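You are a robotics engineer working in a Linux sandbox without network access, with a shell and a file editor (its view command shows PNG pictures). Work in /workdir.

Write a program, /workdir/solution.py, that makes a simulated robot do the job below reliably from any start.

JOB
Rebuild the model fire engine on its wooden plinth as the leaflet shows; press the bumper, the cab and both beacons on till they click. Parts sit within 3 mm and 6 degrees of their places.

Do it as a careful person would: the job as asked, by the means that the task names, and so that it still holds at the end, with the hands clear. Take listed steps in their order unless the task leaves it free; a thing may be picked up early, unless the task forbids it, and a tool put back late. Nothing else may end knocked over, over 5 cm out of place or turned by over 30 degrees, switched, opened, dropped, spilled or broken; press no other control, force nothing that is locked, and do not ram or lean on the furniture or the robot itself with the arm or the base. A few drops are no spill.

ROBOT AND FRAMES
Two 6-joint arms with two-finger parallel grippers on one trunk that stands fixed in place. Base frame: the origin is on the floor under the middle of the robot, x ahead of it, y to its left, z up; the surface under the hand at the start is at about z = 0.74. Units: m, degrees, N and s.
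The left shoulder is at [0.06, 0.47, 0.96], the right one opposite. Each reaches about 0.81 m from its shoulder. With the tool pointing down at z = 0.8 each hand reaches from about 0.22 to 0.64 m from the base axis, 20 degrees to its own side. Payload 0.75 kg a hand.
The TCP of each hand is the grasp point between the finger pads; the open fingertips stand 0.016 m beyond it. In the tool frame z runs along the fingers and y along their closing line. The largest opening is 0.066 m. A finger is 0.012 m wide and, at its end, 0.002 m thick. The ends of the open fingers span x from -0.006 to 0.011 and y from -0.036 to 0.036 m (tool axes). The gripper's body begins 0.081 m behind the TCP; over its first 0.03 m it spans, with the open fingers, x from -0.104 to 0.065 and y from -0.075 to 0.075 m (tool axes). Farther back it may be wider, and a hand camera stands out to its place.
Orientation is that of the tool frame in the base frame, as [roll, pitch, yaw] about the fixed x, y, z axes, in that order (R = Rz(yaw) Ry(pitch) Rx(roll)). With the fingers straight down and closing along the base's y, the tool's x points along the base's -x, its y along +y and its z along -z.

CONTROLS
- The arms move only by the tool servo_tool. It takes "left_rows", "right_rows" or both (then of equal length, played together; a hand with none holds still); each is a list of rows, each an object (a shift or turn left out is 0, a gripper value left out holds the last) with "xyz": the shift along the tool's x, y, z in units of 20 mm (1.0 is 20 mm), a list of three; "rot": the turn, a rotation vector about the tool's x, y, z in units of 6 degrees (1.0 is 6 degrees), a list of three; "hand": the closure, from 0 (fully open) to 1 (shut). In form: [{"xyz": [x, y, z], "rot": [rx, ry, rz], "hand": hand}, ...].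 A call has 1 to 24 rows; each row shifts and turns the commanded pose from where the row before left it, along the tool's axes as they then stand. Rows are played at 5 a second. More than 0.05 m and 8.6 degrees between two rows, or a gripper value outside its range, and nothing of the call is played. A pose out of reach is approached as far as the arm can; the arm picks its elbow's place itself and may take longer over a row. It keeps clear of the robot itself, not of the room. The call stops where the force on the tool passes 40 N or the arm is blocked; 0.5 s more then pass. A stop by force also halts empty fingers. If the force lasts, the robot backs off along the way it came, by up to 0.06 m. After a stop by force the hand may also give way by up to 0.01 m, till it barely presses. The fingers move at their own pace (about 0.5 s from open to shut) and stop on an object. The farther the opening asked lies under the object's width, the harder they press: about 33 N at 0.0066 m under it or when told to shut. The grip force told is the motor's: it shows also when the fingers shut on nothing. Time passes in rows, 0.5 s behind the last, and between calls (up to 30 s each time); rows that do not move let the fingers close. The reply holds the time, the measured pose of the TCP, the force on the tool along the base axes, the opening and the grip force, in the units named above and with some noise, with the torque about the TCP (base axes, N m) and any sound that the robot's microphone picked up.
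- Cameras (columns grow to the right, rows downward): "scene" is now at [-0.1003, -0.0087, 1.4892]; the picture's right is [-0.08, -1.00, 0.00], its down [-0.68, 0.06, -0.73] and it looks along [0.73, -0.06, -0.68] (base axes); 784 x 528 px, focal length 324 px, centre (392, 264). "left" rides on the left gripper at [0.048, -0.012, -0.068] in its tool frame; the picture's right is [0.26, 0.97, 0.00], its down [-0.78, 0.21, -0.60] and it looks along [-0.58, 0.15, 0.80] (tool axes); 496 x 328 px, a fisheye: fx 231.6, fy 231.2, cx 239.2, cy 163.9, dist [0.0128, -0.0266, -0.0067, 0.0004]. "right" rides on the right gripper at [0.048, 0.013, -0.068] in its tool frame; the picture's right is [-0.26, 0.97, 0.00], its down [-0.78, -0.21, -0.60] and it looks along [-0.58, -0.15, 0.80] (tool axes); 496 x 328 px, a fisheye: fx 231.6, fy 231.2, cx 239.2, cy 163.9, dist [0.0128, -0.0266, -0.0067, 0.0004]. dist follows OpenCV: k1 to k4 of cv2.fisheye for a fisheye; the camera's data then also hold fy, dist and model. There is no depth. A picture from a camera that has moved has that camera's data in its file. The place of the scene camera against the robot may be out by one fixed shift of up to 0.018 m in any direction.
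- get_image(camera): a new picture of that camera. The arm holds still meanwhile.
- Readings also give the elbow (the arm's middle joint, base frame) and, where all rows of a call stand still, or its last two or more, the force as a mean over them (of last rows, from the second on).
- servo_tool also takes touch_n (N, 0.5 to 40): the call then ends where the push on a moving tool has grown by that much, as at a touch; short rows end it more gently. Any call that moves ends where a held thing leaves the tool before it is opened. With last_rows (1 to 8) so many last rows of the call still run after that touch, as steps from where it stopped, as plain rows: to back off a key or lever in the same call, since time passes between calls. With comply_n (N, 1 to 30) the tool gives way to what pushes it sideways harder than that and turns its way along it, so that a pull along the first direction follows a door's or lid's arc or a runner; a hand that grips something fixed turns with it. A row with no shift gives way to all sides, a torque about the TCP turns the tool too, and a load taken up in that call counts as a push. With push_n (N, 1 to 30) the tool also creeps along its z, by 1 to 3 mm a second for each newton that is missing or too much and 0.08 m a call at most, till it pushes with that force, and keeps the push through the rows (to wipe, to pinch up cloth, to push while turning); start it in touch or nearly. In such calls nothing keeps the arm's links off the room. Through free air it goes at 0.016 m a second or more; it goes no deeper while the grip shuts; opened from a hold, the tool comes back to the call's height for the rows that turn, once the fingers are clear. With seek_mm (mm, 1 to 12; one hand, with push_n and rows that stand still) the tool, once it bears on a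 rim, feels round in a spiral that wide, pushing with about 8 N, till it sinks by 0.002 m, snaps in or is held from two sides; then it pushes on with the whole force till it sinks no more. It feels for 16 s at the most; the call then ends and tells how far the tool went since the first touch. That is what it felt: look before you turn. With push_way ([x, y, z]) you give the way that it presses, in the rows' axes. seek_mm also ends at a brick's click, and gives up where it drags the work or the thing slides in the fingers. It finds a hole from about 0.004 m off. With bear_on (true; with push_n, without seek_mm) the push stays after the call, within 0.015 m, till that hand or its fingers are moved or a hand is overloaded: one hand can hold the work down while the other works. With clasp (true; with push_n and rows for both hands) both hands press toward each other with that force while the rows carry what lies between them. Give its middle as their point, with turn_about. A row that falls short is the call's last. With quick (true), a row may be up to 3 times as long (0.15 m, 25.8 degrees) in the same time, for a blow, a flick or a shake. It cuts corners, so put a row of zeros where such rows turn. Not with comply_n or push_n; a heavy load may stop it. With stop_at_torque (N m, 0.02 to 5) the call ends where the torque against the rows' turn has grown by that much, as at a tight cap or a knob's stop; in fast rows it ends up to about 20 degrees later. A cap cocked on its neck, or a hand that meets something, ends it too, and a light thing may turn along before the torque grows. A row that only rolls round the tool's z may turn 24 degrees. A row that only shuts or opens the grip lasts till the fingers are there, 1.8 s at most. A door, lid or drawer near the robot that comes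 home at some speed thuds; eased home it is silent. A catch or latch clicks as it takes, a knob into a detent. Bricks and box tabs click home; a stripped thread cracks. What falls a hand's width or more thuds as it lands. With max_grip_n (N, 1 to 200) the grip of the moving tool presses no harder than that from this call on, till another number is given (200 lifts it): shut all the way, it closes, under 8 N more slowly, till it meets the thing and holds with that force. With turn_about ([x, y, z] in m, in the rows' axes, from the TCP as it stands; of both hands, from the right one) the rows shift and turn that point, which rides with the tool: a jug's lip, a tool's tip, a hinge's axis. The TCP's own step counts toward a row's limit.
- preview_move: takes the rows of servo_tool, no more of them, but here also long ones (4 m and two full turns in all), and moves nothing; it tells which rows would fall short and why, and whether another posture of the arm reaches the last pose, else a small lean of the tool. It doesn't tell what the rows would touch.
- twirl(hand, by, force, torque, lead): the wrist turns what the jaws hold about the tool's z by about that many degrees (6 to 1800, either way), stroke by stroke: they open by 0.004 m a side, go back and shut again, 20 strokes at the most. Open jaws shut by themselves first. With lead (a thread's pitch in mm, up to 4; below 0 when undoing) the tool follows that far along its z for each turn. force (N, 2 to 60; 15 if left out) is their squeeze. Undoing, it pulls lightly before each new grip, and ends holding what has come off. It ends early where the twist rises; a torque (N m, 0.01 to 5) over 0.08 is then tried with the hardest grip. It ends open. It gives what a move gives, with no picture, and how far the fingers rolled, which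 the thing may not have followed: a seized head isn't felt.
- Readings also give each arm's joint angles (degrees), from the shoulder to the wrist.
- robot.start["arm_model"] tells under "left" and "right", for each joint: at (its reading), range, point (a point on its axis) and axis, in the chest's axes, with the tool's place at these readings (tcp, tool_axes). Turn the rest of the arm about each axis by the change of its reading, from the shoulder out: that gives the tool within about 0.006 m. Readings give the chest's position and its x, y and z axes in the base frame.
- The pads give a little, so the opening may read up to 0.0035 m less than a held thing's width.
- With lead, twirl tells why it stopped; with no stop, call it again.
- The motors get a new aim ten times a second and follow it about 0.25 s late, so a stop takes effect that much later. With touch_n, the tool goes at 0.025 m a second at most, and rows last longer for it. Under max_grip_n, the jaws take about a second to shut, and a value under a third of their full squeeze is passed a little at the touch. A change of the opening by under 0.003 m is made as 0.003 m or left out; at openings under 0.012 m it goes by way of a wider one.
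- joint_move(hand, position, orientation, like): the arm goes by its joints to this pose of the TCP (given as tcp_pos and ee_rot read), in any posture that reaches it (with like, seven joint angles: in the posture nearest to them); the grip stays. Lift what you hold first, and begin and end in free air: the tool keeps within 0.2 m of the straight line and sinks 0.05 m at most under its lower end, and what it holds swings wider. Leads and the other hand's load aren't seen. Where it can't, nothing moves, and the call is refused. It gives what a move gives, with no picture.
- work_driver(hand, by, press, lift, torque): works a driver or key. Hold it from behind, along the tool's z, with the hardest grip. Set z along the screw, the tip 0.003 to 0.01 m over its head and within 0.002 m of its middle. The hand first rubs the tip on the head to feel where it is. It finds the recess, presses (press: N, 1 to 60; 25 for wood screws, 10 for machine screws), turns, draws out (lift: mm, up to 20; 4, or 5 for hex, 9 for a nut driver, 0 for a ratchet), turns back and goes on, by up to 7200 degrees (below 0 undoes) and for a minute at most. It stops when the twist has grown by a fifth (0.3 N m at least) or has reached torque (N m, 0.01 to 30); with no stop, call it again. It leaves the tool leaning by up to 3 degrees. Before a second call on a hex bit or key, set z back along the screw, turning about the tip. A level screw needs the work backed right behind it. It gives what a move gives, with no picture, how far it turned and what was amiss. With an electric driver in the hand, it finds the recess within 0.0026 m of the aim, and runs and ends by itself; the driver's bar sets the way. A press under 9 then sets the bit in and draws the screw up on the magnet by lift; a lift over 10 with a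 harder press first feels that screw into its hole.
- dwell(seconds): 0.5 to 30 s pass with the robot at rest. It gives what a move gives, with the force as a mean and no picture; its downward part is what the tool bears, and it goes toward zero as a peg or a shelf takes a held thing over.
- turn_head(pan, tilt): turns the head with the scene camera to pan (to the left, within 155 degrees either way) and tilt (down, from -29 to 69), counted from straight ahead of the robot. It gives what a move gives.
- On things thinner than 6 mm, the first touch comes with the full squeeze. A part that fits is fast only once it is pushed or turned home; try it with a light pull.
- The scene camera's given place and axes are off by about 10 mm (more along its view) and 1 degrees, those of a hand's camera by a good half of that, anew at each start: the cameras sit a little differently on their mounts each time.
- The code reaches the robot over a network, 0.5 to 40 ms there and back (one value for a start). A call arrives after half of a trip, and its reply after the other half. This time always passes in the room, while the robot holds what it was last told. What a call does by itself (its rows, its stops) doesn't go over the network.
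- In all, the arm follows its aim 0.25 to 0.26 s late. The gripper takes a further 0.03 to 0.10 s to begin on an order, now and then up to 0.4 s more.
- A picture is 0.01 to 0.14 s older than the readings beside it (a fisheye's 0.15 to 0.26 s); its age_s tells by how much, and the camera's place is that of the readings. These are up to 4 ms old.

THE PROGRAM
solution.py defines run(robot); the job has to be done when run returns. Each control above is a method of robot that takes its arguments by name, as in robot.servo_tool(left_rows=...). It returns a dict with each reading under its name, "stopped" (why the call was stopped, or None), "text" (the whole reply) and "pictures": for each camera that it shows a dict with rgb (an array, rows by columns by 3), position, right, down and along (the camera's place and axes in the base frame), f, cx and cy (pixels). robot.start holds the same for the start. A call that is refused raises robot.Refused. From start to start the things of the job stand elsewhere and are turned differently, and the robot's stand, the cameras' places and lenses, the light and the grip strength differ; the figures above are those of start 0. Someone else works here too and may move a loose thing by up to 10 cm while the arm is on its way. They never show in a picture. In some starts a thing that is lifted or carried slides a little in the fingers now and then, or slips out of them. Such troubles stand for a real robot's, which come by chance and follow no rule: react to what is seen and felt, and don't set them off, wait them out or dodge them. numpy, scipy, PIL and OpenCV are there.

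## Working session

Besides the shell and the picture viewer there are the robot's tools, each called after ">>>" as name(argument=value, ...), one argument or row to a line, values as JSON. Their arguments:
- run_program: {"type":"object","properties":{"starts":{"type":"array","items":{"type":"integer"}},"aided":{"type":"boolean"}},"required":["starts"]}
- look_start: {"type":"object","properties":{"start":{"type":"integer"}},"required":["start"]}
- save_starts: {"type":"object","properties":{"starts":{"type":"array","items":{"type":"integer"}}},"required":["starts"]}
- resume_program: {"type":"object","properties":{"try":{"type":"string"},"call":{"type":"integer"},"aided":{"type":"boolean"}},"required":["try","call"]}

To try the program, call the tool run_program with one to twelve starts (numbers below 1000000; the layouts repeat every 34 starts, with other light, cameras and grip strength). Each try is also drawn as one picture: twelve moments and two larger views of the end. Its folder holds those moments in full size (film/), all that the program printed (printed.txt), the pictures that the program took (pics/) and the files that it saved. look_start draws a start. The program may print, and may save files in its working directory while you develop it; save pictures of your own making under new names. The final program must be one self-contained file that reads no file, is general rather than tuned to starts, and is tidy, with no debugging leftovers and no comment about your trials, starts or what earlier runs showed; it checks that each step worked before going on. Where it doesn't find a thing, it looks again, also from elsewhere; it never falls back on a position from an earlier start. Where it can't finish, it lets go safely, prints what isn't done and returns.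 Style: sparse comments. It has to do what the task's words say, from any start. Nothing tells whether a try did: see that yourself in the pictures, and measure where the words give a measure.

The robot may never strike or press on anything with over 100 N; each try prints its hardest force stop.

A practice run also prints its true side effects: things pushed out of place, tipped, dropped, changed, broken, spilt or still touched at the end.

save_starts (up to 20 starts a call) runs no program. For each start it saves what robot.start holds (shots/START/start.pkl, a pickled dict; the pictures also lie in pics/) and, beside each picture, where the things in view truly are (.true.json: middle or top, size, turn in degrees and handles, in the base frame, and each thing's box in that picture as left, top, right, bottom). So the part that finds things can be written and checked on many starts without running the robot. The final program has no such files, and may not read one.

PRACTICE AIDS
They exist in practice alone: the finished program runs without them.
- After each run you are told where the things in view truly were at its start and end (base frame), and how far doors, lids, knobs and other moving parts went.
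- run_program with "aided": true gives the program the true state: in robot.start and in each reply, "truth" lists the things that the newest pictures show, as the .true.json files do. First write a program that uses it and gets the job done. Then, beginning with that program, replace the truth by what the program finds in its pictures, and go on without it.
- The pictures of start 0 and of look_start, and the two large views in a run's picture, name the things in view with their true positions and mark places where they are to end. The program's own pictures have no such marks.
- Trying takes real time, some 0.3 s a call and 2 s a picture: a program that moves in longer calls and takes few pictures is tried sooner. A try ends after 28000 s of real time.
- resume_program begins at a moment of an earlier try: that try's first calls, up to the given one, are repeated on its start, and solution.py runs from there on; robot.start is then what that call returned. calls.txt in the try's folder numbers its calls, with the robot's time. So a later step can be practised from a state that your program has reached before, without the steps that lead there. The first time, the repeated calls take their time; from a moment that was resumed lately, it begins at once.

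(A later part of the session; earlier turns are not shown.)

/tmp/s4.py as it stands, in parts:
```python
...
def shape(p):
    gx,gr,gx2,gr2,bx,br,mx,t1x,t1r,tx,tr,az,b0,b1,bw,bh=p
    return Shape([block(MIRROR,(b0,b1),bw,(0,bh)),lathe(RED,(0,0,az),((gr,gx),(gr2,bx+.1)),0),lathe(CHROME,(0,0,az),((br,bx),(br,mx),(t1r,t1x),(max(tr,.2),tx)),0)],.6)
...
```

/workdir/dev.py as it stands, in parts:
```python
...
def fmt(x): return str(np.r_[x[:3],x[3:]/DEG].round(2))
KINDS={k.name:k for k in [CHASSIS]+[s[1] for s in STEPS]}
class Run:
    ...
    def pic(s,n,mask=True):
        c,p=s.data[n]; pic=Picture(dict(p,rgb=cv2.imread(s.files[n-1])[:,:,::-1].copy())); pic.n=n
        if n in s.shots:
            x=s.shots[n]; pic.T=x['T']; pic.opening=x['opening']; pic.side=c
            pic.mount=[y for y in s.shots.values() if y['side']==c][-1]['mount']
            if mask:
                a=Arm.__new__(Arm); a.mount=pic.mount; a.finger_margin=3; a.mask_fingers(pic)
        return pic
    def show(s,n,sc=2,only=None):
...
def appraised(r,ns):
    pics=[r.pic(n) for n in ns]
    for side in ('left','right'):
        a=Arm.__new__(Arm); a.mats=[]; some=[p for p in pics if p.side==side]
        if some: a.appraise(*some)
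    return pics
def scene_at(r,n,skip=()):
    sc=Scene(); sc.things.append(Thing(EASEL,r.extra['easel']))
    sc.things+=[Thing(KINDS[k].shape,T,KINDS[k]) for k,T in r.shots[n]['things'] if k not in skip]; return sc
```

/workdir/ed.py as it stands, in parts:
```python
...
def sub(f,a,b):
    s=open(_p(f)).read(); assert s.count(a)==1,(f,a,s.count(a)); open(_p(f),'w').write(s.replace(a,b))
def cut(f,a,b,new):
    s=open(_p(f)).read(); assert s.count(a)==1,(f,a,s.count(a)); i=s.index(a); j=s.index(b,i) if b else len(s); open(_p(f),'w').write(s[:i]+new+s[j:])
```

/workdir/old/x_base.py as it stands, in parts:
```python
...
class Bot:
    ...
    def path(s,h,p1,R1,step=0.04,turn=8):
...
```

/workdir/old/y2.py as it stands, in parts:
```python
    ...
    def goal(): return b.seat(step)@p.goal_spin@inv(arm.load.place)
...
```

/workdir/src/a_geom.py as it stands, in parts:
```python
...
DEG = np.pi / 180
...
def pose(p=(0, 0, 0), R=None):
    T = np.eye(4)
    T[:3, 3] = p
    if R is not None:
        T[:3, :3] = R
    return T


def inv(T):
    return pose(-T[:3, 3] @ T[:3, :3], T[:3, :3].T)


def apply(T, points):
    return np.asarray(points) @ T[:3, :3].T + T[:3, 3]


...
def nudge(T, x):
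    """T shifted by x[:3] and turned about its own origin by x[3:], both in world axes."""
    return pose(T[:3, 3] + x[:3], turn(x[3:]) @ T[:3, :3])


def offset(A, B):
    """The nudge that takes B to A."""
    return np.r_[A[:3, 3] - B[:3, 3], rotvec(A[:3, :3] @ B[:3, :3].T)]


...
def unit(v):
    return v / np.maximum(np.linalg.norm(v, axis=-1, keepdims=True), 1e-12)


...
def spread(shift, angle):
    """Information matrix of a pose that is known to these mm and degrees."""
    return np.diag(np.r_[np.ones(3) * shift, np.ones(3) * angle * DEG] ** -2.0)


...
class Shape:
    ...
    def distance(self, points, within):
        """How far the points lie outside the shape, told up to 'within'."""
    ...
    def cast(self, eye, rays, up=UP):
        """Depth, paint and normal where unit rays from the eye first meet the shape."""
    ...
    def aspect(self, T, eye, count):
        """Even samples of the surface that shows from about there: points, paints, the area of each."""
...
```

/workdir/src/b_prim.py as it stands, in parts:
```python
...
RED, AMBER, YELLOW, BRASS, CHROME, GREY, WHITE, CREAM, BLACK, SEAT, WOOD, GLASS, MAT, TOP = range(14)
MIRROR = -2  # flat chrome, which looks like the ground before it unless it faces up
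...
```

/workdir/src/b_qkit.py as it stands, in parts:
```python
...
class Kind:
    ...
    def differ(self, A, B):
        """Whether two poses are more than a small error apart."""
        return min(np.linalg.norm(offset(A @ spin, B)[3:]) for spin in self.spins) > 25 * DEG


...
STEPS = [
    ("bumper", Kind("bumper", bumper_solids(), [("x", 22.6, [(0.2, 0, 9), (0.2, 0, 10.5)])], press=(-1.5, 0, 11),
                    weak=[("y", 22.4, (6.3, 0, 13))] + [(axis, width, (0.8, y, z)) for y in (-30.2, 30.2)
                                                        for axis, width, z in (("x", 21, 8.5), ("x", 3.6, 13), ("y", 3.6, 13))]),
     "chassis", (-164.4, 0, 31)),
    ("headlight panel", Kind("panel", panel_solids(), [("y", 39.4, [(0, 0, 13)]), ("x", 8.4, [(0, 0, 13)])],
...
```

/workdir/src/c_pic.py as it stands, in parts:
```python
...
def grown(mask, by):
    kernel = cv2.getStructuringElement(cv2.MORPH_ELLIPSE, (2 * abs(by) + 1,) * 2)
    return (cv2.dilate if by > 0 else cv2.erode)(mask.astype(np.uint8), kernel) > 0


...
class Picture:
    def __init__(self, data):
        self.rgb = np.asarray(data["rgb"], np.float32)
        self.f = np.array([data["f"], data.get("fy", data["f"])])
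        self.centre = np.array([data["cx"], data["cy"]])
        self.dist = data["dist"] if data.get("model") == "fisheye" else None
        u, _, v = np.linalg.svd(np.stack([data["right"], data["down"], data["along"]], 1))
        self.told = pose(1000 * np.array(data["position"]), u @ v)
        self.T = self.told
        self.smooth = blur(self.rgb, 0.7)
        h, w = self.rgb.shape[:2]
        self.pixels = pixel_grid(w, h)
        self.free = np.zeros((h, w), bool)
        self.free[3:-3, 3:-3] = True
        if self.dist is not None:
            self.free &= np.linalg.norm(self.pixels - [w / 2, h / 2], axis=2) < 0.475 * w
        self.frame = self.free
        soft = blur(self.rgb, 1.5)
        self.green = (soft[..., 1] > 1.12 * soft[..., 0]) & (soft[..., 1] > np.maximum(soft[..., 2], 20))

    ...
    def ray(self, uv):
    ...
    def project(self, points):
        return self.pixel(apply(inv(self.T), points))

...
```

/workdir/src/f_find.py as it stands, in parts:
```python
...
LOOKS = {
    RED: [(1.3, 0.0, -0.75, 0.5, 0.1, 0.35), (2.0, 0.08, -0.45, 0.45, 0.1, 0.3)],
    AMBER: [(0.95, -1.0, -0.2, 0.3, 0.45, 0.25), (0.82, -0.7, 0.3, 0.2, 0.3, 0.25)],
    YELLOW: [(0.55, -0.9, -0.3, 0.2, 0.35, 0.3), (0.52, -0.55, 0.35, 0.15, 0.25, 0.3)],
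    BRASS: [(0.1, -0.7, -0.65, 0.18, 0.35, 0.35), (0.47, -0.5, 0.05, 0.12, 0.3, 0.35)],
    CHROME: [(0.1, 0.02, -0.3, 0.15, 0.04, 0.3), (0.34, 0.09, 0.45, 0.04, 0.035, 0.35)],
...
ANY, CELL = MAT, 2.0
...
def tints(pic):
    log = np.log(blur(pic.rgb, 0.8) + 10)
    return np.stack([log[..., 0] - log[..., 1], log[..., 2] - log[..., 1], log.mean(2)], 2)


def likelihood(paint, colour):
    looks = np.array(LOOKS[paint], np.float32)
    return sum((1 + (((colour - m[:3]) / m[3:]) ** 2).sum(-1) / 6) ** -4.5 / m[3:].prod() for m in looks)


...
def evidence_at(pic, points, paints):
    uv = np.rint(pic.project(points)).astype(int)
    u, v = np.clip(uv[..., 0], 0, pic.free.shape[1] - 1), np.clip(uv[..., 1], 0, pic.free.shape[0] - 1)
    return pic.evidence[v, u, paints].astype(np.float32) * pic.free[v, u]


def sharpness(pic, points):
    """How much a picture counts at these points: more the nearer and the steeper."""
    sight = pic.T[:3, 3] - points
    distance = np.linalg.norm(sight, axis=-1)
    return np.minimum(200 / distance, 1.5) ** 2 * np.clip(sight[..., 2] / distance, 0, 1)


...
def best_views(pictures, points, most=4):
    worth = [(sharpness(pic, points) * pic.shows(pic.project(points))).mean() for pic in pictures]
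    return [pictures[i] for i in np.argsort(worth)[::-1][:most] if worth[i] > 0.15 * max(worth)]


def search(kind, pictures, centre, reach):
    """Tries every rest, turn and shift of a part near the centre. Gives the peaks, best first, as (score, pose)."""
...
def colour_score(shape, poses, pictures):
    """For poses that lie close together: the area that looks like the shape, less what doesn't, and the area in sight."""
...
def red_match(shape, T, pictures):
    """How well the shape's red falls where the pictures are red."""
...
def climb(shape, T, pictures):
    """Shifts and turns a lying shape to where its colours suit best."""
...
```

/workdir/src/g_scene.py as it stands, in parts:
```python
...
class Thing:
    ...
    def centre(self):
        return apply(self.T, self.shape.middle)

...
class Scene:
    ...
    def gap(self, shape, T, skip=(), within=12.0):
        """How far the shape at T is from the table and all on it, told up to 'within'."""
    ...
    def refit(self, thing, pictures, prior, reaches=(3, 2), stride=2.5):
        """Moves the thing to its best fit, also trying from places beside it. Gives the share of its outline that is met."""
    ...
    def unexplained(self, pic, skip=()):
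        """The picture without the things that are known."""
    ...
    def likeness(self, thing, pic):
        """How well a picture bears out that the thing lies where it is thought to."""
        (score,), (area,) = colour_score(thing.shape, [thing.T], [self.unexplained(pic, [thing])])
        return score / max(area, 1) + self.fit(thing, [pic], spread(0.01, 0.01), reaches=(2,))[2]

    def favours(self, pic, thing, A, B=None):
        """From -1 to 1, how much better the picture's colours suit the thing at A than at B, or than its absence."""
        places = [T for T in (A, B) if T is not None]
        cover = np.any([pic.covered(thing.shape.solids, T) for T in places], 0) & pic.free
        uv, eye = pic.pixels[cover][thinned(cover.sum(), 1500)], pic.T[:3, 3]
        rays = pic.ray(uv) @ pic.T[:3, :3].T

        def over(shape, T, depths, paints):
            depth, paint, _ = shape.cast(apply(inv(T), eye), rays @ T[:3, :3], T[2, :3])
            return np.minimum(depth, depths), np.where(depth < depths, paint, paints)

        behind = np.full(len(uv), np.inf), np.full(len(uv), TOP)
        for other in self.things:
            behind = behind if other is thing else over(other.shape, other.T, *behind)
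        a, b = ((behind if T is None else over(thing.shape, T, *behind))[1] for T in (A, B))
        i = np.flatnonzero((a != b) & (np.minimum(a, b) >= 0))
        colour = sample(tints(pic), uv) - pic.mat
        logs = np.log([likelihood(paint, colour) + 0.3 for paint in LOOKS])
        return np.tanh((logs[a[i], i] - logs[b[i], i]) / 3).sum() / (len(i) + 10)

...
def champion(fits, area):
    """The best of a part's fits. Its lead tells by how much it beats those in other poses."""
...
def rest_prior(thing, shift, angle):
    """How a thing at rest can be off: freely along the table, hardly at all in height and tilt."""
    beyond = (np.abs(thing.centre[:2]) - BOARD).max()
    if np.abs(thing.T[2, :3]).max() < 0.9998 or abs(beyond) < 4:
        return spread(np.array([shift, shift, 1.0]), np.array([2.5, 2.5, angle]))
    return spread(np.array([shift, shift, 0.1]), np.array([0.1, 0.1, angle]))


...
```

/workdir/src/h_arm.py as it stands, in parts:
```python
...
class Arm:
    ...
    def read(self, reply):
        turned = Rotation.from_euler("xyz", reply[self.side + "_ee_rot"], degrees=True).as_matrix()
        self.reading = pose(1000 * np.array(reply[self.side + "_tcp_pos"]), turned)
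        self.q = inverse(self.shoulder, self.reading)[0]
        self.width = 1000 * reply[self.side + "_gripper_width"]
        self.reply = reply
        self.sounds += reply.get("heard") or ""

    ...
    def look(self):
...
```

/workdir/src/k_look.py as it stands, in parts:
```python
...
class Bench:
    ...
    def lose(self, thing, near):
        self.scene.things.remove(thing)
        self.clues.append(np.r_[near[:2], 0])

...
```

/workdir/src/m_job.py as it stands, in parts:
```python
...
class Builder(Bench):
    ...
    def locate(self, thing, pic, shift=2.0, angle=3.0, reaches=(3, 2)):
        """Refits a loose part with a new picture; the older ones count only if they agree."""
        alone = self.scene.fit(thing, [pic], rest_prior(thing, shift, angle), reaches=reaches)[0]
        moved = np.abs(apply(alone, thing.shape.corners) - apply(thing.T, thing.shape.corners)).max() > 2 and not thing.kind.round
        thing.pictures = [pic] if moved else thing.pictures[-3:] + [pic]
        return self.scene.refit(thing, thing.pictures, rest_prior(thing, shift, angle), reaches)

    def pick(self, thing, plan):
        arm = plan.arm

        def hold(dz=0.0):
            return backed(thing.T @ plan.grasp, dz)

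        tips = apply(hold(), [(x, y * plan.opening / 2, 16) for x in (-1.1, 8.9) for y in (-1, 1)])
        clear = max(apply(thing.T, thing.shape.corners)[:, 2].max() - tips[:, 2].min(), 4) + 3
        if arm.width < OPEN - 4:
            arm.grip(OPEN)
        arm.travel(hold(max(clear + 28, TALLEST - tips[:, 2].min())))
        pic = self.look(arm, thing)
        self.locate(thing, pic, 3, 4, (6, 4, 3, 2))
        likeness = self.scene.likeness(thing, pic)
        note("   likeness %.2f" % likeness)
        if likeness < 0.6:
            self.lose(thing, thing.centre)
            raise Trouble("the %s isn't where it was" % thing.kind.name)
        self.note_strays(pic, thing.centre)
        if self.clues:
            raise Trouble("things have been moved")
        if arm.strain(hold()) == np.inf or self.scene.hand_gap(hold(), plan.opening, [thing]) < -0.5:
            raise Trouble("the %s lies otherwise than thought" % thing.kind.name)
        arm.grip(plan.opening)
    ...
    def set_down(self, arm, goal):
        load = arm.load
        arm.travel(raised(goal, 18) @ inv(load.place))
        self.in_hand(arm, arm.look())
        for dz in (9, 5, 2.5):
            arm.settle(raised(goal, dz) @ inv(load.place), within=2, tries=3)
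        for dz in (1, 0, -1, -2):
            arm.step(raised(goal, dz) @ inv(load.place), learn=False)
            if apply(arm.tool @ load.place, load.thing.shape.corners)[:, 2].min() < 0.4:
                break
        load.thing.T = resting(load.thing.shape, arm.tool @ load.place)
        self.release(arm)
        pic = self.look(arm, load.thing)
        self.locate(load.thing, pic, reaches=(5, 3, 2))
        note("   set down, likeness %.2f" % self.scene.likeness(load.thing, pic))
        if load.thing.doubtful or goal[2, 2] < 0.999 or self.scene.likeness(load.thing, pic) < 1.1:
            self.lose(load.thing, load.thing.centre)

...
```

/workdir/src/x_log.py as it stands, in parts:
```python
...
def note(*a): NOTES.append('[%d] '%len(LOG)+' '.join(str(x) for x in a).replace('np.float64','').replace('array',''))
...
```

```bash
cd /workdir && sed -n '570,625p' runs/037_start174/notes.txt | cut -c1-170; sed -n '625,1382p' runs/037_start174/notes.txt | grep -E "in hand|watch|held|astray" | awk 'NR%3==0' | cut -c1-150 | head -40
```

```text
[1212] PLAN locker right cost 0.3 width 15.8 opening 32.0 [-38.46 -60.68   6.93] -> [ 48.2  -81.33  63.95] True [ 0.  0. -1.]
[1215]    locate 160 -0.03 -0.27 0.01 -0.00 0.00 0.03 share 0.76 TRUTH [ 0.9 -5.   0.3] yaw 180 tilt 0/0
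[1215]    likeness 1.62
[1221]    locate 161 -0.06 0.15 0.01 -0.00 0.00 -0.02 share 0.71 TRUTH [ 0.9 -5.2  0.3] yaw 180 tilt 0/0
[1228]    gripped 15.4 21.6
[1230]    held 162 0.05 -0.34 -0.00 0.18 -0.01 0.08 0.46
[1231]    astray 0.05 -0.31 0.48 -0.02 0.30 0.12 [ 0.01 -0.31  0.48]
[1235]    follow 0 match 0.54/0.54 share 0.56/0.56
[1235]    in hand 163 0.03 0.01 0.00 -0.04 -0.04 0.09 width 15.4 TRUTH [-0.2  5.2  0.3] yaw 180 tilt 0/0
[1235]    watch chassis 0.08 0.01 -0.00 0.00 -0.00 0.01 0.71
[1241]    follow 7 match 0.56/0.57 share 0.61/0.57
[1241]    in hand 164 0.42 0.00 0.36 -0.01 0.16 -0.04 width 15.4 TRUTH [-0.5  5.5  0.7] yaw -180 tilt 0/0
[1241]    watch chassis 0.00 0.09 -0.00 0.01 0.00 0.01 0.64
[1242]    down 9.3 [-0.54 -0.29  7.01] [-0.04 -0.17  0.35] [-4.8, -3.4, 2.6]
[1243]    down 9.3 [-0.83 -0.78  8.09] [-0.26  0.13  0.33] [-14.8, -9.9, 0.7]
[1244]    down 9.3 [0.8  0.8  9.61] [-0.14 -0.08  0.02] [-13.5, -10.4, 0.4]
[1245]    down 9.3 [-0.85 -0.81  7.1 ] [-0.34  0.12  0.03] [18.0, 12.8, -3.0]
[1246]    down 9.3 [0.64 0.41 8.92] [-0.13 -0.17  0.03] [1.1, -0.2, -5.8]
[1247]    down 7.8 [ 0.25 -0.37  7.94] [-0.33 -0.18  0.03] [4.8, 2.9, 3.8]
[1248]    down 6.3 [-0.27  0.19  6.91] [-0.13 -0.17 -0.06] [12.0, 8.7, 1.4]
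[1249]    down 4.8 [0.07 0.49 6.82] [ 0.09 -0.37 -0.35] [1.4, 2.4, 3.3]
[1250]    down 3.3 [0.05 0.37 6.84] [ 0.29 -0.56 -0.24] [1.7, 1.8, 9.2]
[1251]    down 1.8 [-0.05  0.36  6.84] [ 0.29 -0.56 -0.24] [-7.7, -6.1, 9.7]
[1252]    down 0.3 [0.05 0.36 6.84] [ 0.29 -0.56 -0.14] [-2.8, -1.3, 11.6]
[1260]    follow 0 match 0.55/0.55 share 0.54/0.54
[1260]    in hand 165 0.03 -0.01 -0.00 -0.02 0.02 -0.07 width 15.4 TRUTH [-0.1  5.4  0.2] yaw 180 tilt 0/0
[1260]    watch chassis -0.01 0.15 0.00 0.00 0.00 0.05 0.61
[1261]    down 9.3 [0.36 0.45 9.31] [-0.06 -0.14 -0.05] [-13.8, -10.5, 0.7]
[1262]    down 7.8 [1.42 1.31 8.02] [ 0.05 -0.34 -0.04] [-9.8, -6.0, 1.0]
[1263]    down 7.8 [0.72 0.6  7.19] [-0.16 -0.04 -0.05] [6.1, 5.3, -5.4]
[1264]    down 7.8 [0.62 0.5  7.39] [-0.16 -0.04 -0.05] [15.8, 12.8, -4.1]
[1265]    down 7.8 [0.52 0.4  7.49] [-0.16 -0.04 -0.05] [14.0, 10.2, -5.4]
[1266]    down 7.8 [0.52 0.4  7.69] [-0.16 -0.04 -0.15] [13.7, 10.3, -4.5]
[1267]    down 6.3 [0.42 0.4  7.89] [-0.16 -0.04 -0.15] [15.0, 11.5, -3.8]
[1268]    down 4.8 [ 0.21 -0.16  7.12] [-0.06 -0.23  0.17] [17.5, 14.7, -3.1]
[1269]    down 3.3 [ 0.38 -0.21  6.74] [ 0.04 -0.43  0.18] [9.7, 7.2, 10.6]
[1270]    down 1.8 [ 0.42 -0.07  6.67] [ 0.36 -0.82  0.2 ] [8.7, 6.5, 12.3]
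[1271]    down 0.3 [ 0.58 -0.02  6.69] [ 0.47 -1.02  0.2 ] [8.4, 5.5, 14.2]
[1278]    settle False 6 [-0.78  0.03 -4.5 ] -> [-0.39  0.03  0.58] [-0.08  0.06  0.04] trim [ 0.04 -0.    0.21  0.06  0.18 -0.09]
[1280]    follow 0 match 0.54/0.54 share 0.60/0.60
[1280]    in hand 166 0.05 -0.01 0.00 -0.01 -0.03 -0.09 width 15.4 TRUTH [0.2 6.  1. ] yaw 180 tilt 1/0
[1280]    watch chassis 0.02 0.11 0.00 0.00 -0.00 -0.01 0.64
[1281]    down 9.3 [ 1.15  1.41 11.12] [ 0.25 -0.31  0.15] [-8.6, -6.6, 1.2]
[1282]    down 9.3 [-0.28 -0.06  8.39] [-0.06  0.09  0.15] [0.4, 0.3, 3.1]
[1283]    down 9.3 [-0.17 -0.06  9.79] [-0.06  0.09  0.14] [11.1, 9.2, -3.9]
[1284]    down 9.3 [0.29 0.4  9.91] [ 0.05 -0.11  0.15] [-8.4, -6.1, 1.4]
[1285]    down 7.8 [0.02 0.35 8.18] [-0.06  0.09  0.15] [-4.2, -3.3, 3.4]
[1286]    down 6.3 [-0.24  0.18  7.18] [ 0.04 -0.01  0.26] [16.4, 12.2, -0.7]
[1287]    down 4.8 [-0.17  0.06  6.79] [ 0.25 -0.2   0.27] [1.2, 1.5, 7.8]
[1288]    down 3.3 [-0.17  0.06  6.9 ] [ 0.25 -0.2   0.27] [1.8, 2.0, 8.4]
[1289]    down 1.8 [-0.18  0.06  6.79] [ 0.25 -0.2   0.17] [3.3, 2.3, 12.8]
[1290]    down 0.3 [-0.05  0.11  6.7 ] [ 0.35 -0.3   0.18] [6.9, 4.5, 15.4]
[1296]    follow 7 match 0.52/0.51 share 0.69/0.67
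[1296]    in hand 167 -0.28 0.01 -0.02 -0.06 -0.45 0.02 width 15.4 TRUTH [-0.1  5.2  0.6] yaw 180 tilt 1/1
[1296]    watch chassis -0.00 0.12 0.00 0.01 0.00 -0.02 0.64
[1297]    down 9.3 [-1.2   0.75 10.95] [-0.1   0.23  0.13] [2.3, 1.3, 4.6]
[1337]    in hand 169 -0.00 -0.01 -0.00 -0.02 0.02 -0.05 width 15.4 TRUTH [-0.1  5.5  1.3] yaw 180 tilt 0/0
[1356]    watch chassis -0.02 0.10 -0.00 0.01 -0.00 -0.00 0.65
[1390]    in hand 172 -0.39 -0.01 -0.09 -0.01 -0.03 -0.07 width 15.4 TRUTH [-0.1  5.1  0.9] yaw 180 tilt 0/0
[1407]    watch chassis -0.00 0.08 -0.00 0.01 0.00 -0.01 0.65
[1443]    in hand 175 0.34 0.02 0.07 -0.06 -0.29 -0.00 width 15.4 TRUTH [-0.3  5.7  1.1] yaw 180 tilt 1/0
[1457]    watch chassis 0.06 -0.08 -0.00 0.00 0.00 -0.05 0.67
[1507]    in hand 178 0.03 -0.01 -0.00 -0.07 -0.02 0.04 width 15.4 TRUTH [0.3 5.6 0.2] yaw 180 tilt 1/0
[1541]    astray -0.16 -0.30 1.41 -0.01 -0.33 0.02 [-0.12 -0.3   1.41]
[1547]    in hand 185 0.01 0.01 0.00 0.01 -0.01 -0.03 width 15.4 TRUTH [ 0.6  5.4 -0. ] yaw 0 tilt 0/0
[1566]    watch chassis -0.02 0.06 0.00 0.00 -0.00 0.05 0.64
[1615]    in hand 188 -0.06 -0.01 -0.00 -0.03 0.02 -0.06 width 15.4 TRUTH [0.4 4.8 0.3] yaw -0 tilt 1/0
[1634]    watch chassis -0.07 -0.03 0.00 0.00 -0.00 -0.01 0.64
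[1690]    in hand 191 -0.02 -0.03 -0.01 -0.04 0.01 -0.07 width 15.4 TRUTH [-0.3  5.7  0.1] yaw -0 tilt 1/0
[1711]    watch chassis 0.04 0.08 -0.00 0.00 -0.00 0.03 0.69
[1752]    in hand 194 -0.21 -0.01 -0.29 -0.01 -0.07 -0.02 width 15.4 TRUTH [0.  4.8 0.7] yaw -0 tilt 1/0
[1779]    watch chassis 0.05 0.03 0.00 0.00 -0.00 -0.02 0.73
[1821]    in hand 197 -0.73 0.00 -0.08 0.01 -0.48 -0.00 width 15.4 TRUTH [0.  4.2 0.8] yaw 0 tilt 1/1
[1846]    watch chassis 0.00 -0.06 -0.00 0.00 -0.00 -0.00 0.69
[1902]    held 204 0.07 -0.25 -0.01 -0.36 0.04 0.19 0.47
[1906]    watch chassis 0.06 0.00 -0.00 0.00 -0.00 -0.03 0.79
[1934]    in hand 207 0.02 -0.01 -0.00 -0.03 -0.02 -0.02 width 15.4 TRUTH [ 0.3  4.3 -0.2] yaw -0 tilt 0/0
[1950]    watch chassis 0.06 0.07 -0.00 0.01 -0.01 0.01 0.74
[1998]    in hand 210 0.00 -0.00 0.00 -0.00 -0.03 0.01 width 15.4 TRUTH [ 0.3  4.2 -0. ] yaw -0 tilt 0/0
[2022]    watch chassis -0.02 -0.04 -0.00 0.00 -0.01 -0.02 0.67
[2081]    in hand 213 0.39 0.02 0.01 -0.03 -0.01 0.07 width 15.4 TRUTH [0. 4. 1.] yaw -0 tilt 1/0
[2113]    watch chassis 0.04 0.01 -0.00 0.01 -0.01 -0.02 0.73
[2154]    in hand 216 0.01 -0.02 0.10 -0.03 -0.39 -0.09 width 15.4 TRUTH [-0.1  3.6  0.7] yaw 0 tilt 0/0
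[2177]    watch chassis -0.06 -0.04 -0.00 0.01 -0.00 -0.01 0.73
[2235]    in hand 219 -0.05 0.02 0.00 -0.02 -0.01 0.06 width 15.4 TRUTH [0.1 3.5 0.4] yaw -0 tilt 0/1
```

```bash
cd /workdir && sed -n '545,569p' runs/037_start174/notes.txt | cut -c1-170; cat > v3.py <<'E'
# crops with overlays round one kind: v3.py kind run:n ...
from dev import *
ims=[]; runs={}; kind=sys.argv[1]; sc=int(os.environ.get('SC',3)); S=int(os.environ.get('S',500))
for a in sys.argv[2:]:
    d,n=a.split(':')[:2]; d=d.replace('_','_start'); r=runs[d]=runs.get(d) or Run(d); n=int(n)
    im=r.show(n,sc,only=() if a.count(':')>1 else (kind,)); x=r.shots[n]; pic=r.pic(n)
    T=pic.T@inv(pic.mount)@x['load'][1] if x['load'] and x['load'][0]==kind else [T for k,T in x['things'] if k==kind][0]
    u,v=(pic.project(apply(T,KINDS[kind].shape.middle))*sc).astype(int)
    im=np.pad(im,((S,S),(S,S),(0,0))); ims.append(im[v+S//2:v+S//2+S,u+S//2:u+S//2+S])
ims+=[0*ims[0]]*(-len(ims)%3)
cv2.imwrite('v/a.png',np.vstack([np.hstack(ims[i:i+3]) for i in range(0,len(ims),3)])[:,:,::-1])
E
SC=2 ./py v3.py locker 037_174:156 037_174:157 037_174:158 037_174:160 037_174:161 037_174:163
```

```text
[1164] CKPT locker
[1164] PLAN locker right cost 10.8 width 26.9 opening 42.9 [ 299.01 -306.85   -1.08] -> False False [ 0.41  0.47 -0.79]
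[1167]    locate 152 -0.61 -0.14 0.00 0.00 -0.01 -0.06 share 0.72 TRUTH [-0.4  0.6  0.3] yaw 179 tilt 0/0
[1167]    likeness 1.63
[1174]    look right 153 False 0.03 -0.06 -0.52 0.03 0.08 0.06
[1174]    locate 153 -0.01 0.06 0.02 -0.00 -0.01 -0.09 share 0.76 TRUTH [-0.4  0.5  0.3] yaw 180 tilt 0/0
[1181]    gripped 15.4 20.7
[1183]    held 154 -4.48 -19.79 -4.75 -26.25 -0.58 26.74 0.62
[1186]    follow 0 match 0.73/0.73 share 0.52/0.52
[1186]    in hand 155 -0.00 0.02 0.00 0.03 0.00 0.01 width 15.4 TRUTH [-4.7 -4.4  3.7] yaw -179 tilt 9/6
[1186]    astray -4.91 -19.55 -4.50 -25.91 -0.73 26.43 [-0.6   0.88  0.3 ]
[1186]    onward ((5.9964348832376775), ([0., 0., 1.]), ([-0.07,  0.57, -0.82]))
[1189]    follow 0 match 0.57/0.57 share 0.39/0.39
[1189]    in hand 156 0.00 -0.04 0.00 -0.04 0.00 0.01 width 15.4 TRUTH [ 0.7 -6.1  4.2] yaw 180 tilt 6/1
[1204]    locate 157 0.34 -0.24 0.00 -0.00 0.00 0.08 share 0.80 TRUTH [ 1.  -5.9  0.3] yaw 180 tilt 0/0
[1204]    set down, likeness 1.62
[1204] CKPT locker
[1204] PLAN locker right cost 0.2 width 15.8 opening 32.0 [-38.64 -60.02   6.93] -> [ 48.2  -81.33  63.95] True [-0. -0. -1.]
[1208]    locate 158 0.17 -0.66 0.00 0.00 -0.01 -0.08 share 0.78 TRUTH [ 0.8 -5.3  0.3] yaw 180 tilt 0/0
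[1208]    likeness 1.67
[1208]    STRAY [ -29.44 -108.88    5.  ] 43 158
[1208] TROUBLE locker things have been moved
[1209] CKPT locker
[1212] find 1 missing [] []
[1212]    find took 0 s
```

View /workdir/v/a.png

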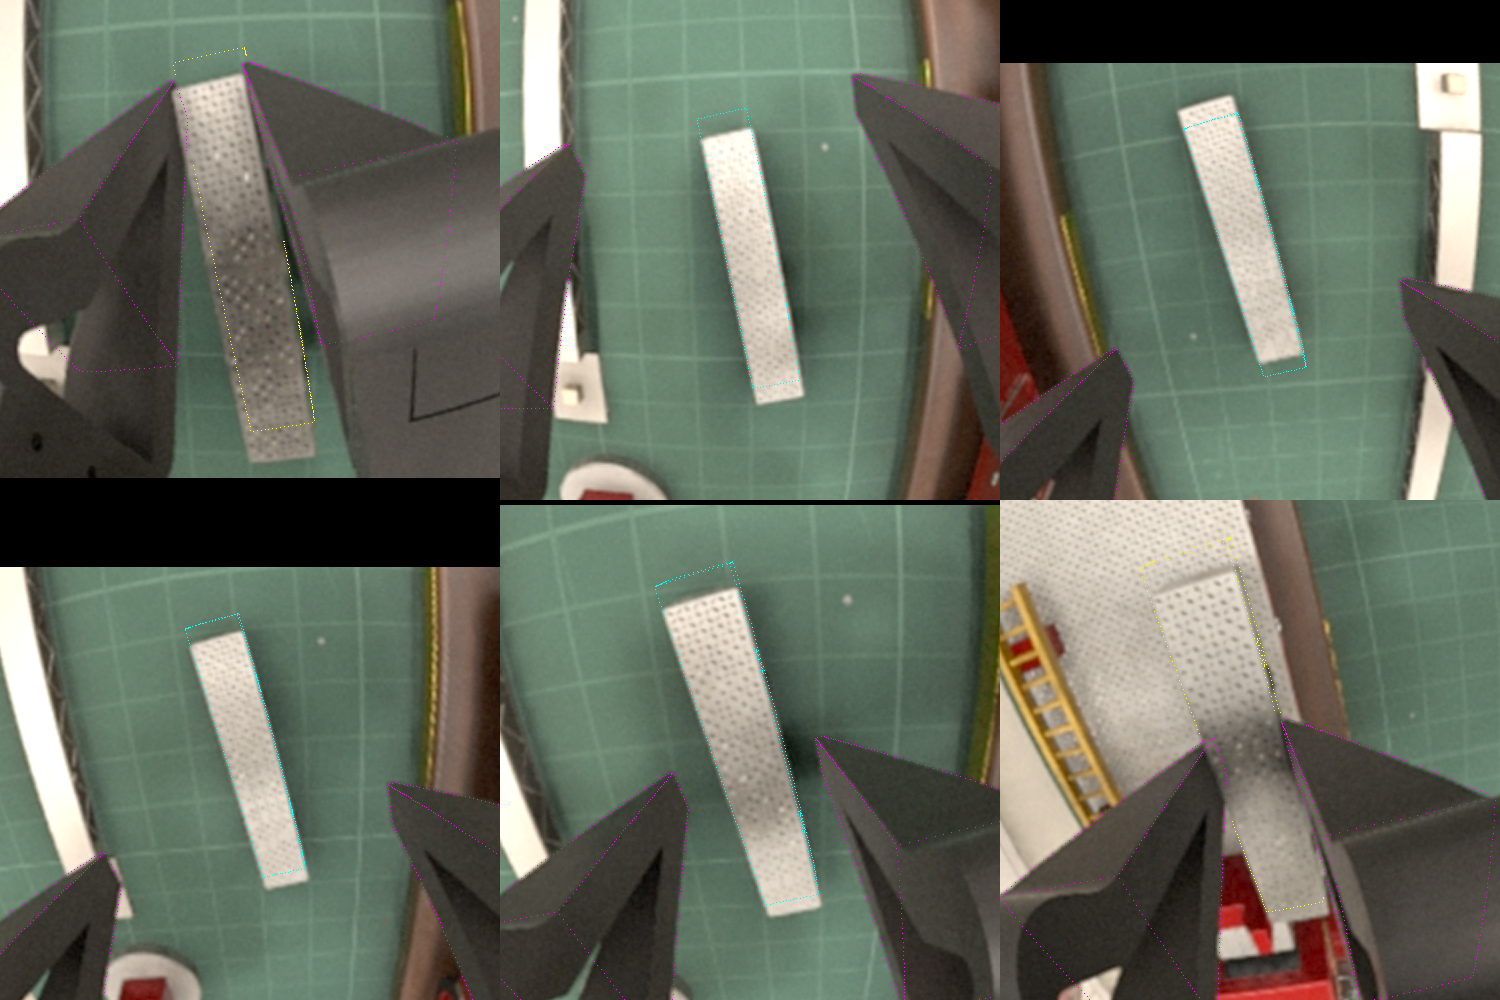

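```bash
cd /workdir && cat > /tmp/c1.py <<'E'
from dev import *
import re
rows=[]
for d in sorted(glob.glob('/workdir/runs/03[1257]_*')):
    if not os.path.exists(d+'/log.pkl'): continue
    r=Run(d); N=open(d+'/notes.txt').read().split('\n'); kind=None; mats={}
    for i,l in enumerate(N):
        if 'PLAN' in l: name=re.search(r'PLAN (.*?) (left|right) cost',l).group(1); kind=[s[1] for s in STEPS if s[0]==name][0]; c=np.array(re.search(r'\[([-\d. e+]+)\] ->',l).group(1).split(),float)
        if 'likeness' in l and 'locate' in N[i-1]:
            n=int(N[i-1].split('locate')[1].split()[0]); dx=np.array(N[i-1].split('locate')[1].split()[1:7],float); dx[3:]*=DEG
            pic=appraised(r,[n])[0]; sc=scene_at(r,n)
            th=min((t for t in sc.things if t.kind is kind),key=lambda t:np.linalg.norm(t.centre-c)); th.T=nudge(th.T,dx)
            T=climb(kind.shape,th.T,[sc.unexplained(pic,[th])])
            m=np.abs(apply(T-th.T,kind.shape.corners)).max() if not kind.round else np.abs(apply(T-th.T,kind.shape.middle)).max()
            rows.append(m)
            if m>2.5:
                l0=sc.likeness(th,pic); T0=th.T; th.T=T; sc.refit(th,[pic],rest_prior(th,3,4),(6,4,3,2))
                print(d[-12:],n,kind.name,'%.1f'%m,fmt(offset(th.T,T0)),'%.2f %.2f'%(l0,sc.likeness(th,pic)),N[i-1].split('TRUTH')[-1][:22])
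print(len(rows),np.percentile(rows,[50,90,97]))
E
time ./py /tmp/c1.py | cut -c1-170
```

```text
031_start129 139 locker 7.0 [ 6.01  0.39  0.   -0.   -0.   -0.07] 1.64 1.50  [-0.3  0.6  0.2] yaw 
031_start131 107 cover 6.0 [ 6.84  0.84  0.   -0.    0.    0.17] -0.67 -0.60  [-65.5 -22.1   0.3] y
032_start135 136 main boom 3.0 [ 0.    0.01 -0.    0.    0.01  0.03] 1.35 1.35  [ 0.3  0.2 -0.3] yaw 
032_start142 115 ladder 23.5 [15.75 -1.86 -0.   -0.   -0.    8.94] -0.78 -0.73  [-64.5  17.7   0.2] y
032_start146 154 turret 3.3 [ 0.49  0.11 -0.1   0.17 -0.96 -2.18] 1.56 1.60  [0.3 1.1 0.2] yaw -0 
032_start146 160 main boom 4.0 [ 0.02  3.74  0.    0.   -0.   -0.  ] 1.36 1.35  [ 0.4  0.  -0.4] yaw 
032_start161 70 cab 3.1 [ 0.   -0.04 -0.   -0.   -0.   -0.03] 1.62 1.61  [-0.4 -0.7  0. ] yaw 
032_start161 74 cab 2.6 [ 0.    0.02  0.    0.   -0.   -0.  ] 1.64 1.64  [ 0.8 -0.2  0. ] yaw 
032_start161 83 beacon 3.0 [ 3.04 -0.16 -0.    0.    0.    0.  ] -0.80 -0.77  [ 1.4 -1.6  0.3] yaw 
035_start136 140 basket boom 3.0 [-0.06  2.94  0.    0.    0.   -0.  ] 1.83 1.80  [1.4 0.1 0.3] yaw -0 
035_start137 162 locker 4.4 [-0.11 -0.14  0.   -0.01  0.   -0.08] 1.58 1.58  [-0.7  0.6  0.3] yaw 
035_start139 112 cab 2.6 [ 0.57  0.38 -0.04  0.07  0.35 -0.43] 1.43 1.56  [ 0.  -0.5  0.4] yaw 
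035_start139 180 basket boom 3.0 [-0.07  2.84 -0.   -0.   -0.    0.02] 1.78 1.75  [0.7 0.3 0.3] yaw -0 
035_start158 130 turret 2.6 [ 0.1   0.13 -0.   -0.   -0.   -1.11] 1.69 1.70  [ 0.8  0.6 -0.4] yaw 
035_start159 127 main boom 2.6 [ 0.1   0.63  0.   -0.   -0.    0.01] 1.82 1.82  [ 0.1  0.  -0.3] yaw 
037_start145 51 siren 2.7 [-2.18  0.45 -0.   -0.    0.    4.55] 1.28 1.20  [-0.3 -0.9  0.8] yaw 
037_start174 76 siren 4.6 [-3.76  0.6   0.   -0.   -0.    4.45] 0.71 1.06  [-3.6  1.5  0.8] yaw 
037_start174 157 locker 6.3 [ 1.08 -6.07  0.    0.    0.   -0.01] 1.62 1.92  [ 1.  -5.9  0.3] yaw 
037_start174 158 locker 5.0 [ 0.94 -5.09 -0.    0.   -0.01 -0.04] 1.67 1.86  [ 0.8 -5.3  0.3] yaw 
037_start174 160 locker 5.0 [ 0.86 -5.35 -0.   -0.    0.    0.  ] 1.61 1.88  [ 0.9 -5.   0.3] yaw 
037_start174 180 locker 5.0 [ 2.51  4.35 -0.   -0.   -0.   -0.04] 1.52 1.74  [2.8 4.4 0.3] yaw -18
037_start174 181 locker 4.0 [ 2.51  4.28 -0.   -0.   -0.   -0.04] 1.58 1.80  [2.5 4.  0.3] yaw 0 t
037_start174 201 locker 5.0 [ 2.55  4.37 -0.   -0.   -0.   -0.  ] 1.57 1.78  [2.9 4.3 0.3] yaw -0 
037_start174 202 locker 5.0 [ 2.62  4.52 -0.   -0.   -0.   -0.06] 1.57 1.80  [2.7 4.1 0.3] yaw -0 
037_start174 233 basket boom 3.0 [ 0.16  2.8  -0.   -0.   -0.   -0.06] 1.70 1.75  [1.3 0.6 0.3] yaw -0 
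037_start186 122 ladder 3.0 [ 0.25  0.74 -0.    0.    0.    3.73] 1.01 1.41  [ 0.4  1.6 -2.7] yaw 
037_start186 146 basket boom 4.0 [-0.1   1.06  0.   -0.   -0.   -0.01] 1.78 1.79  [0.6 0.  0.3] yaw -0 
545 [0.66 1.81 3.  ]
numpy/_core/fromnumeric.py:3860: RuntimeWarning: Mean of empty slice.
  return _methods._mean(a, axis=axis, dtype=dtype,
numpy/_core/_methods.py:144: RuntimeWarning: invalid value encountered in scalar divide
  ret = ret.dtype.type(ret / rcount)

real	2m37.173s
user	2m31.918s
sys	0m4.796s
```

```bash
cd /workdir && cat > /tmp/e.py <<'E'
from ed import *
sub('m_job','''    def pick(self, thing, plan):
''','''    def sight(self, arm, thing):
        """Looks at a loose part again, and fits it by its outline and by its colours. Gives the picture and the likeness."""
        pic = self.look(arm, thing)
        self.locate(thing, pic, 3, 4, (6, 4, 3, 2))
        first = self.scene.likeness(thing, pic), thing.T, thing.pictures
        thing.T, thing.pictures = climb(thing.shape, thing.T, [self.scene.unexplained(pic, [thing])]), []
        self.locate(thing, pic, 3, 4, (6, 4, 3, 2))
        if (likeness := self.scene.likeness(thing, pic)) < first[0] + 0.1:
            likeness, thing.T, thing.pictures = first
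        note("   likeness %.2f" % likeness, thing.T is not first[1] and "CLIMBED")
        return pic, likeness

    def pick(self, thing, plan):
''')
sub('m_job','''        pic = self.look(arm, thing)
        self.locate(thing, pic, 3, 4, (6, 4, 3, 2))
        likeness = self.scene.likeness(thing, pic)
        note("   likeness %.2f" % likeness)
        if likeness < 0.6:''','''        pic, likeness = self.sight(arm, thing)
        if likeness < 0.6:''')
cut('m_job','''        pic = self.look(arm, load.thing)
        self.locate(load.thing, pic, reaches=(5, 3, 2))''','''            self.lose(load.thing, load.thing.centre)''','''        if self.sight(arm, load.thing)[1] < 1.1 or load.thing.doubtful or goal[2, 2] < 0.999:
''')
sub('g_scene','''    def favours(self, pic, thing, A, B=None):''','''    def cast(self, eye, rays, things):
        """Depth and paint where these rays meet these things, each given as (shape, pose), or else the table."""
        depths, paints = np.full(len(rays), np.inf), np.full(len(rays), TOP)
        for shape, T in things:
            depth, paint, _ = shape.cast(apply(inv(T), eye), rays @ T[:3, :3], T[2, :3])
            depths, paints = np.minimum(depth, depths), np.where(depth < depths, paint, paints)
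        return depths, paints

    def favours(self, pic, thing, A, B=None):''')
cut('g_scene','''
        def over(shape, T, depths, paints):''','''        i = np.flatnonzero((a != b)''','''        others = [(other.shape, other.T) for other in self.things if other is not thing]
        a, b = (self.cast(eye, rays, others + [(thing.shape, T)] * (T is not None))[1] for T in (A, B))
''')
E
cat ed.py; ./py /tmp/e.py; sed -n '/def set_down/,/def release/p' src/m_job.py; sed -n '/def cast/,/def unseen/p' src/g_scene.py
```

```text
def _p(f): return '/workdir/src/'+f+('' if f.endswith('.py') else '.py')
def sub(f,a,b):
    s=open(_p(f)).read(); assert s.count(a)==1,(f,a,s.count(a)); open(_p(f),'w').write(s.replace(a,b))
def cut(f,a,b,new):
    s=open(_p(f)).read(); assert s.count(a)==1,(f,a,s.count(a)); i=s.index(a); j=s.index(b,i) if b else len(s); open(_p(f),'w').write(s[:i]+new+s[j:])
    def set_down(self, arm, goal):
        load = arm.load
        arm.travel(raised(goal, 18) @ inv(load.place))
        self.in_hand(arm, arm.look())
        for dz in (9, 5, 2.5):
            arm.settle(raised(goal, dz) @ inv(load.place), within=2, tries=3)
        for dz in (1, 0, -1, -2):
            arm.step(raised(goal, dz) @ inv(load.place), learn=False)
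            if apply(arm.tool @ load.place, load.thing.shape.corners)[:, 2].min() < 0.4:
                break
        load.thing.T = resting(load.thing.shape, arm.tool @ load.place)
        self.release(arm)
        if self.sight(arm, load.thing)[1] < 1.1 or load.thing.doubtful or goal[2, 2] < 0.999:
            self.lose(load.thing, load.thing.centre)

    def release(self, arm):
    def cast(self, eye, rays, things):
        """Depth and paint where these rays meet these things, each given as (shape, pose), or else the table."""
        depths, paints = np.full(len(rays), np.inf), np.full(len(rays), TOP)
        for shape, T in things:
            depth, paint, _ = shape.cast(apply(inv(T), eye), rays @ T[:3, :3], T[2, :3])
            depths, paints = np.minimum(depth, depths), np.where(depth < depths, paint, paints)
        return depths, paints

    def favours(self, pic, thing, A, B=None):
        """From -1 to 1, how much better the picture's colours suit the thing at A than at B, or than its absence."""
        places = [T for T in (A, B) if T is not None]
        cover = np.any([pic.covered(thing.shape.solids, T) for T in places], 0) & pic.free
        uv, eye = pic.pixels[cover][thinned(cover.sum(), 1500)], pic.T[:3, 3]
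        rays = pic.ray(uv) @ pic.T[:3, :3].T
        others = [(other.shape, other.T) for other in self.things if other is not thing]
        a, b = (self.cast(eye, rays, others + [(thing.shape, T)] * (T is not None))[1] for T in (A, B))
        i = np.flatnonzero((a != b) & (np.minimum(a, b) >= 0))
        colour = sample(tints(pic), uv) - pic.mat
        logs = np.log([likelihood(paint, colour) + 0.3 for paint in LOOKS])
        return np.tanh((logs[a[i], i] - logs[b[i], i]) / 3).sum() / (len(i) + 10)

    def unseen(self, pictures, weights):
```

```bash
cd /workdir && cat > src/g_stray.py <<'E'


# Parts that have fallen onto the model

SIGHTS = unit(np.array([d for d in itertools.product(range(-2, 3), repeat=3) if 2 in np.abs(d)]))


@functools.cache
def all_aspects(shape, count=40):
    """For each of SIGHTS, samples of the surface that shows: their places round the middle, their paints, the area of each."""
    rows = []
    for sight in SIGHTS:
        points, paints, each = shape.aspect(np.eye(4), shape.middle + sight, 2 * count)
        i = np.linspace(0, len(points) - 1, count).astype(int)
        rows.append((points[i] - shape.middle, paints[i], each * len(points) / count))
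    return [np.array(column) for column in zip(*rows)]


def tumbled_scores(shape, turns, centres, views):
    """For many poses at once: the area that looks like the shape, less what doesn't."""
    points, paints, areas = all_aspects(shape)
    scores = 0
    for pic in views:
        i = ((pic.T[:3, 3] - centres)[:, None] @ turns @ SIGHTS.T)[:, 0].argmax(1)
        evidence = evidence_at(pic, points[i] @ turns.transpose(0, 2, 1) + centres[:, None], paints[i])
        scores = scores + sharpness(pic, centres) * areas[i] * evidence.sum(1)
    return scores


def tumble(kind, views, spots, rng):
    """Throws the part at these spots in every attitude, and lets the best throws creep uphill. Gives their poses, best first."""
    shape = kind.shape
    arms = np.sqrt(shape.size @ shape.size - shape.size ** 2) / 2
    turns = Rotation.from_quat(rng.normal(size=(6000, 4))).as_matrix()
    centres = rng.choice(spots, len(turns)) + (turns @ (rng.uniform(-0.4, 0.4, (len(turns), 3, 1)) * shape.size[:, None]))[..., 0]
    scores = tumbled_scores(shape, turns, centres, views)
    for count, step in zip(np.geomspace(500, 60, 32).astype(int), np.geomspace(2 + shape.radius / 6, 0.7, 32)):
        best = np.argsort(-scores)[:count]
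        moves = rng.normal(size=(count, 8, 6)) * step * (rng.random((count, 8, 6)) < 0.5) * np.arange(8)[:, None] / 5
        turned = turns[best, None] @ Rotation.from_rotvec((moves[..., 3:] / arms).reshape(-1, 3)).as_matrix().reshape(count, 8, 3, 3)
        shifted = centres[best, None] + moves[..., :3] @ turns[best].transpose(0, 2, 1)
        scores = tumbled_scores(shape, turned.reshape(-1, 3, 3), shifted.reshape(-1, 3), views).reshape(count, 8)
        turns, centres, scores = (a[np.arange(count), scores.argmax(1)] for a in (turned, shifted, scores))
    return [pose(centres[i], turns[i]) @ pose(-shape.middle) for i in np.argsort(-scores)]


def find_fallen(scene, kind, pictures, near):
    """The best fit of this part lying anyhow on the model, or against it, near this spot; or None."""
    rng, shape = np.random.default_rng(len(pictures)), kind.shape
    spots = near * [1, 1, 0] + rng.uniform([-120, -120, 0], [120, 120, 140], (150000, 3))
    gaps = np.min([thing.shape.distance(apply(inv(thing.T), spots), 20) for thing in scene.things if thing.kind], 0)
    spots = spots[(gaps > 1) & (gaps < 20)]
    if not len(spots):
        return None
    views = [scene.against(pic) for pic in best_views(pictures, spots[:200], 6)]
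    worth = sum(sharpness(pic, spots) * evidence_at(pic, spots[:, None], kind.paints).max(1) for pic in views)
    starts, fits = [], []
    for T in tumble(kind, views, spots[np.argsort(-worth)[:200]], rng):
        if len(starts) < 10 and all(kind.differ(T, S) or np.linalg.norm(apply(T - S, shape.middle)) > 4 for S in starts):
            starts.append(T)
    for T in starts:
        fit = Thing(shape, T, kind)
        for reaches in ((5, 3), (3, 2)):
            fit.T, _, fit.share = scene.fit(fit, views, spread(2, 200 / shape.radius), reaches=reaches)
        (fit.score,), (fit.area,) = colour_score(shape, [fit.T], views)
        fit.red = red_match(shape, fit.T, views)
        note("      try", fit.centre.round(1), fit.T[2, :3], fit.T[:2, 0], "score %.0f area %.0f share %.2f red %.2f gap %.1f" % (fit.score, fit.area, fit.share, fit.red, scene.gap(shape, fit.T)))
        if -2.5 < scene.gap(shape, fit.T) < 3:
            fits.append(fit)
    return champion(fits, max(fit.area for fit in fits)) if fits else None
E
cat > /tmp/e.py <<'E'
from ed import *
sub('f_find','''    return pic.evidence[v, u, paints].astype(np.float32) * pic.free[v, u]
''','''    shown = pic.free[v, u]
    if pic.depth is not None:
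        shown &= np.linalg.norm(points - pic.T[:3, 3], axis=-1) < pic.depth[v, u] + 1.5
    return pic.evidence[v, u, paints].astype(np.float32) * shown
''')
sub('c_pic','''        self.T = self.told
''','''        self.T, self.depth = self.told, None
''')
sub('g_scene','''    def favours(self, pic, thing, A, B=None):''','''    def against(self, pic, skip=()):
        """The picture with the depth of what is known, and evidence that tells each paint from the one that should be there."""
        view, expected = self.unexplained(pic, [thing for thing in self.things if thing.kind]), np.full(pic.free.shape, TOP)
        view.depth = np.zeros(pic.free.shape, np.float32)
        view.depth[view.free], expected[view.free] = self.cast(pic.T[:3, 3], pic.ray(pic.pixels[view.free]) @ pic.T[:3, :3].T, [
            (thing.shape, thing.T) for thing in self.things if thing not in skip])
        colour = (tints(pic) - pic.mat).astype(np.float32)
        logs = np.log([likelihood(paint, colour) + 0.3 for paint in LOOKS])
        usual = np.max([np.where(grown((expected == paint) | (expected == MIRROR), 2), logs[paint], -9) for paint in LOOKS], 0)
        view.evidence = np.tanh((np.dstack([*logs[:ANY], logs[:ANY].max(0)]) - usual[..., None]) / 3)
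        return view

    def favours(self, pic, thing, A, B=None):''')
E
./py /tmp/e.py; cat > /tmp/c2.py <<'E'
from dev import *
import dev
dev.note=print
r=Run('037_start145'); sc=scene_at(r,61)
pics=appraised(r,[60,61,63,64,65,67])
t=time.time(); th=find_fallen(sc,KINDS['bell'],pics,np.array([110,160,0.])); print(time.time()-t)
print(th.centre,th.T[2,:3],th.merit,th.lead)
print(apply(r.extra['W'],[606,116,772]))
v=sc.against(pics[0]); ims=[np.clip(128+127*v.evidence[...,p],0,255)*v.free for p in (BRASS,RED,CHROME,GREY,BLACK,ANY)]
cv2.imwrite('v/a.png',np.vstack([np.hstack(ims[:3]),np.hstack(ims[3:])]).astype(np.uint8))
E
./py /tmp/c2.py
```

```text
      try [118.4 164.2  24.5] [-0.02  0.68 -0.73] [0.3  0.95] score 153 area 256 share 0.59 red 0.00 gap -1.2
      try [118.2 162.9  23. ] [ 0.83  0.56 -0.04] [-0.05  0.56] score 158 area 238 share 0.66 red 0.00 gap -1.8
      try [115.3 159.7  24. ] [ 0.05 -0.9  -0.43] [-0.97  0.25] score 133 area 249 share 0.51 red 0.00 gap -0.4
      try [118.2 163.5  23.1] [ 0.45  0.09 -0.89] [ 0.88 -0.13] score 147 area 255 share 0.59 red 0.00 gap -3.6
      try [119.4 163.2  22. ] [ 0.72 -0.17 -0.67] [ 0.55 -0.42] score 149 area 252 share 0.49 red 0.00 gap -3.4
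      try [114.5 162.1  25.8] [ 0.97 -0.06 -0.24] [-0.24 -0.06] score 141 area 256 share 0.46 red 0.00 gap 0.9
      try [114.  163.4  25.1] [ 0.75 -0.11  0.65] [ 0.66 -0.  ] score 130 area 222 share 0.62 red 0.00 gap -3.8
      try [118.8 163.8  24.3] [ 0.42 -0.66  0.62] [-0.   -0.91] score 155 area 234 share 0.56 red 0.00 gap -4.6
      try [113.8 166.7  24.4] [-0.28 -0.59 -0.76] [0.57 0.77] score 101 area 264 share 0.52 red 0.00 gap -1.6
      try [114.2 164.2  24.9] [ 0.5  -0.83 -0.23] [-0.16  0.85] score 132 area 260 share 0.48 red 0.00 gap 0.7
4.257217884063721
[118.17 162.89  23.  ] [ 0.83  0.56 -0.04] 1.1903267686738224 0.11832807798439648
[117.05 163.    24.26]
```

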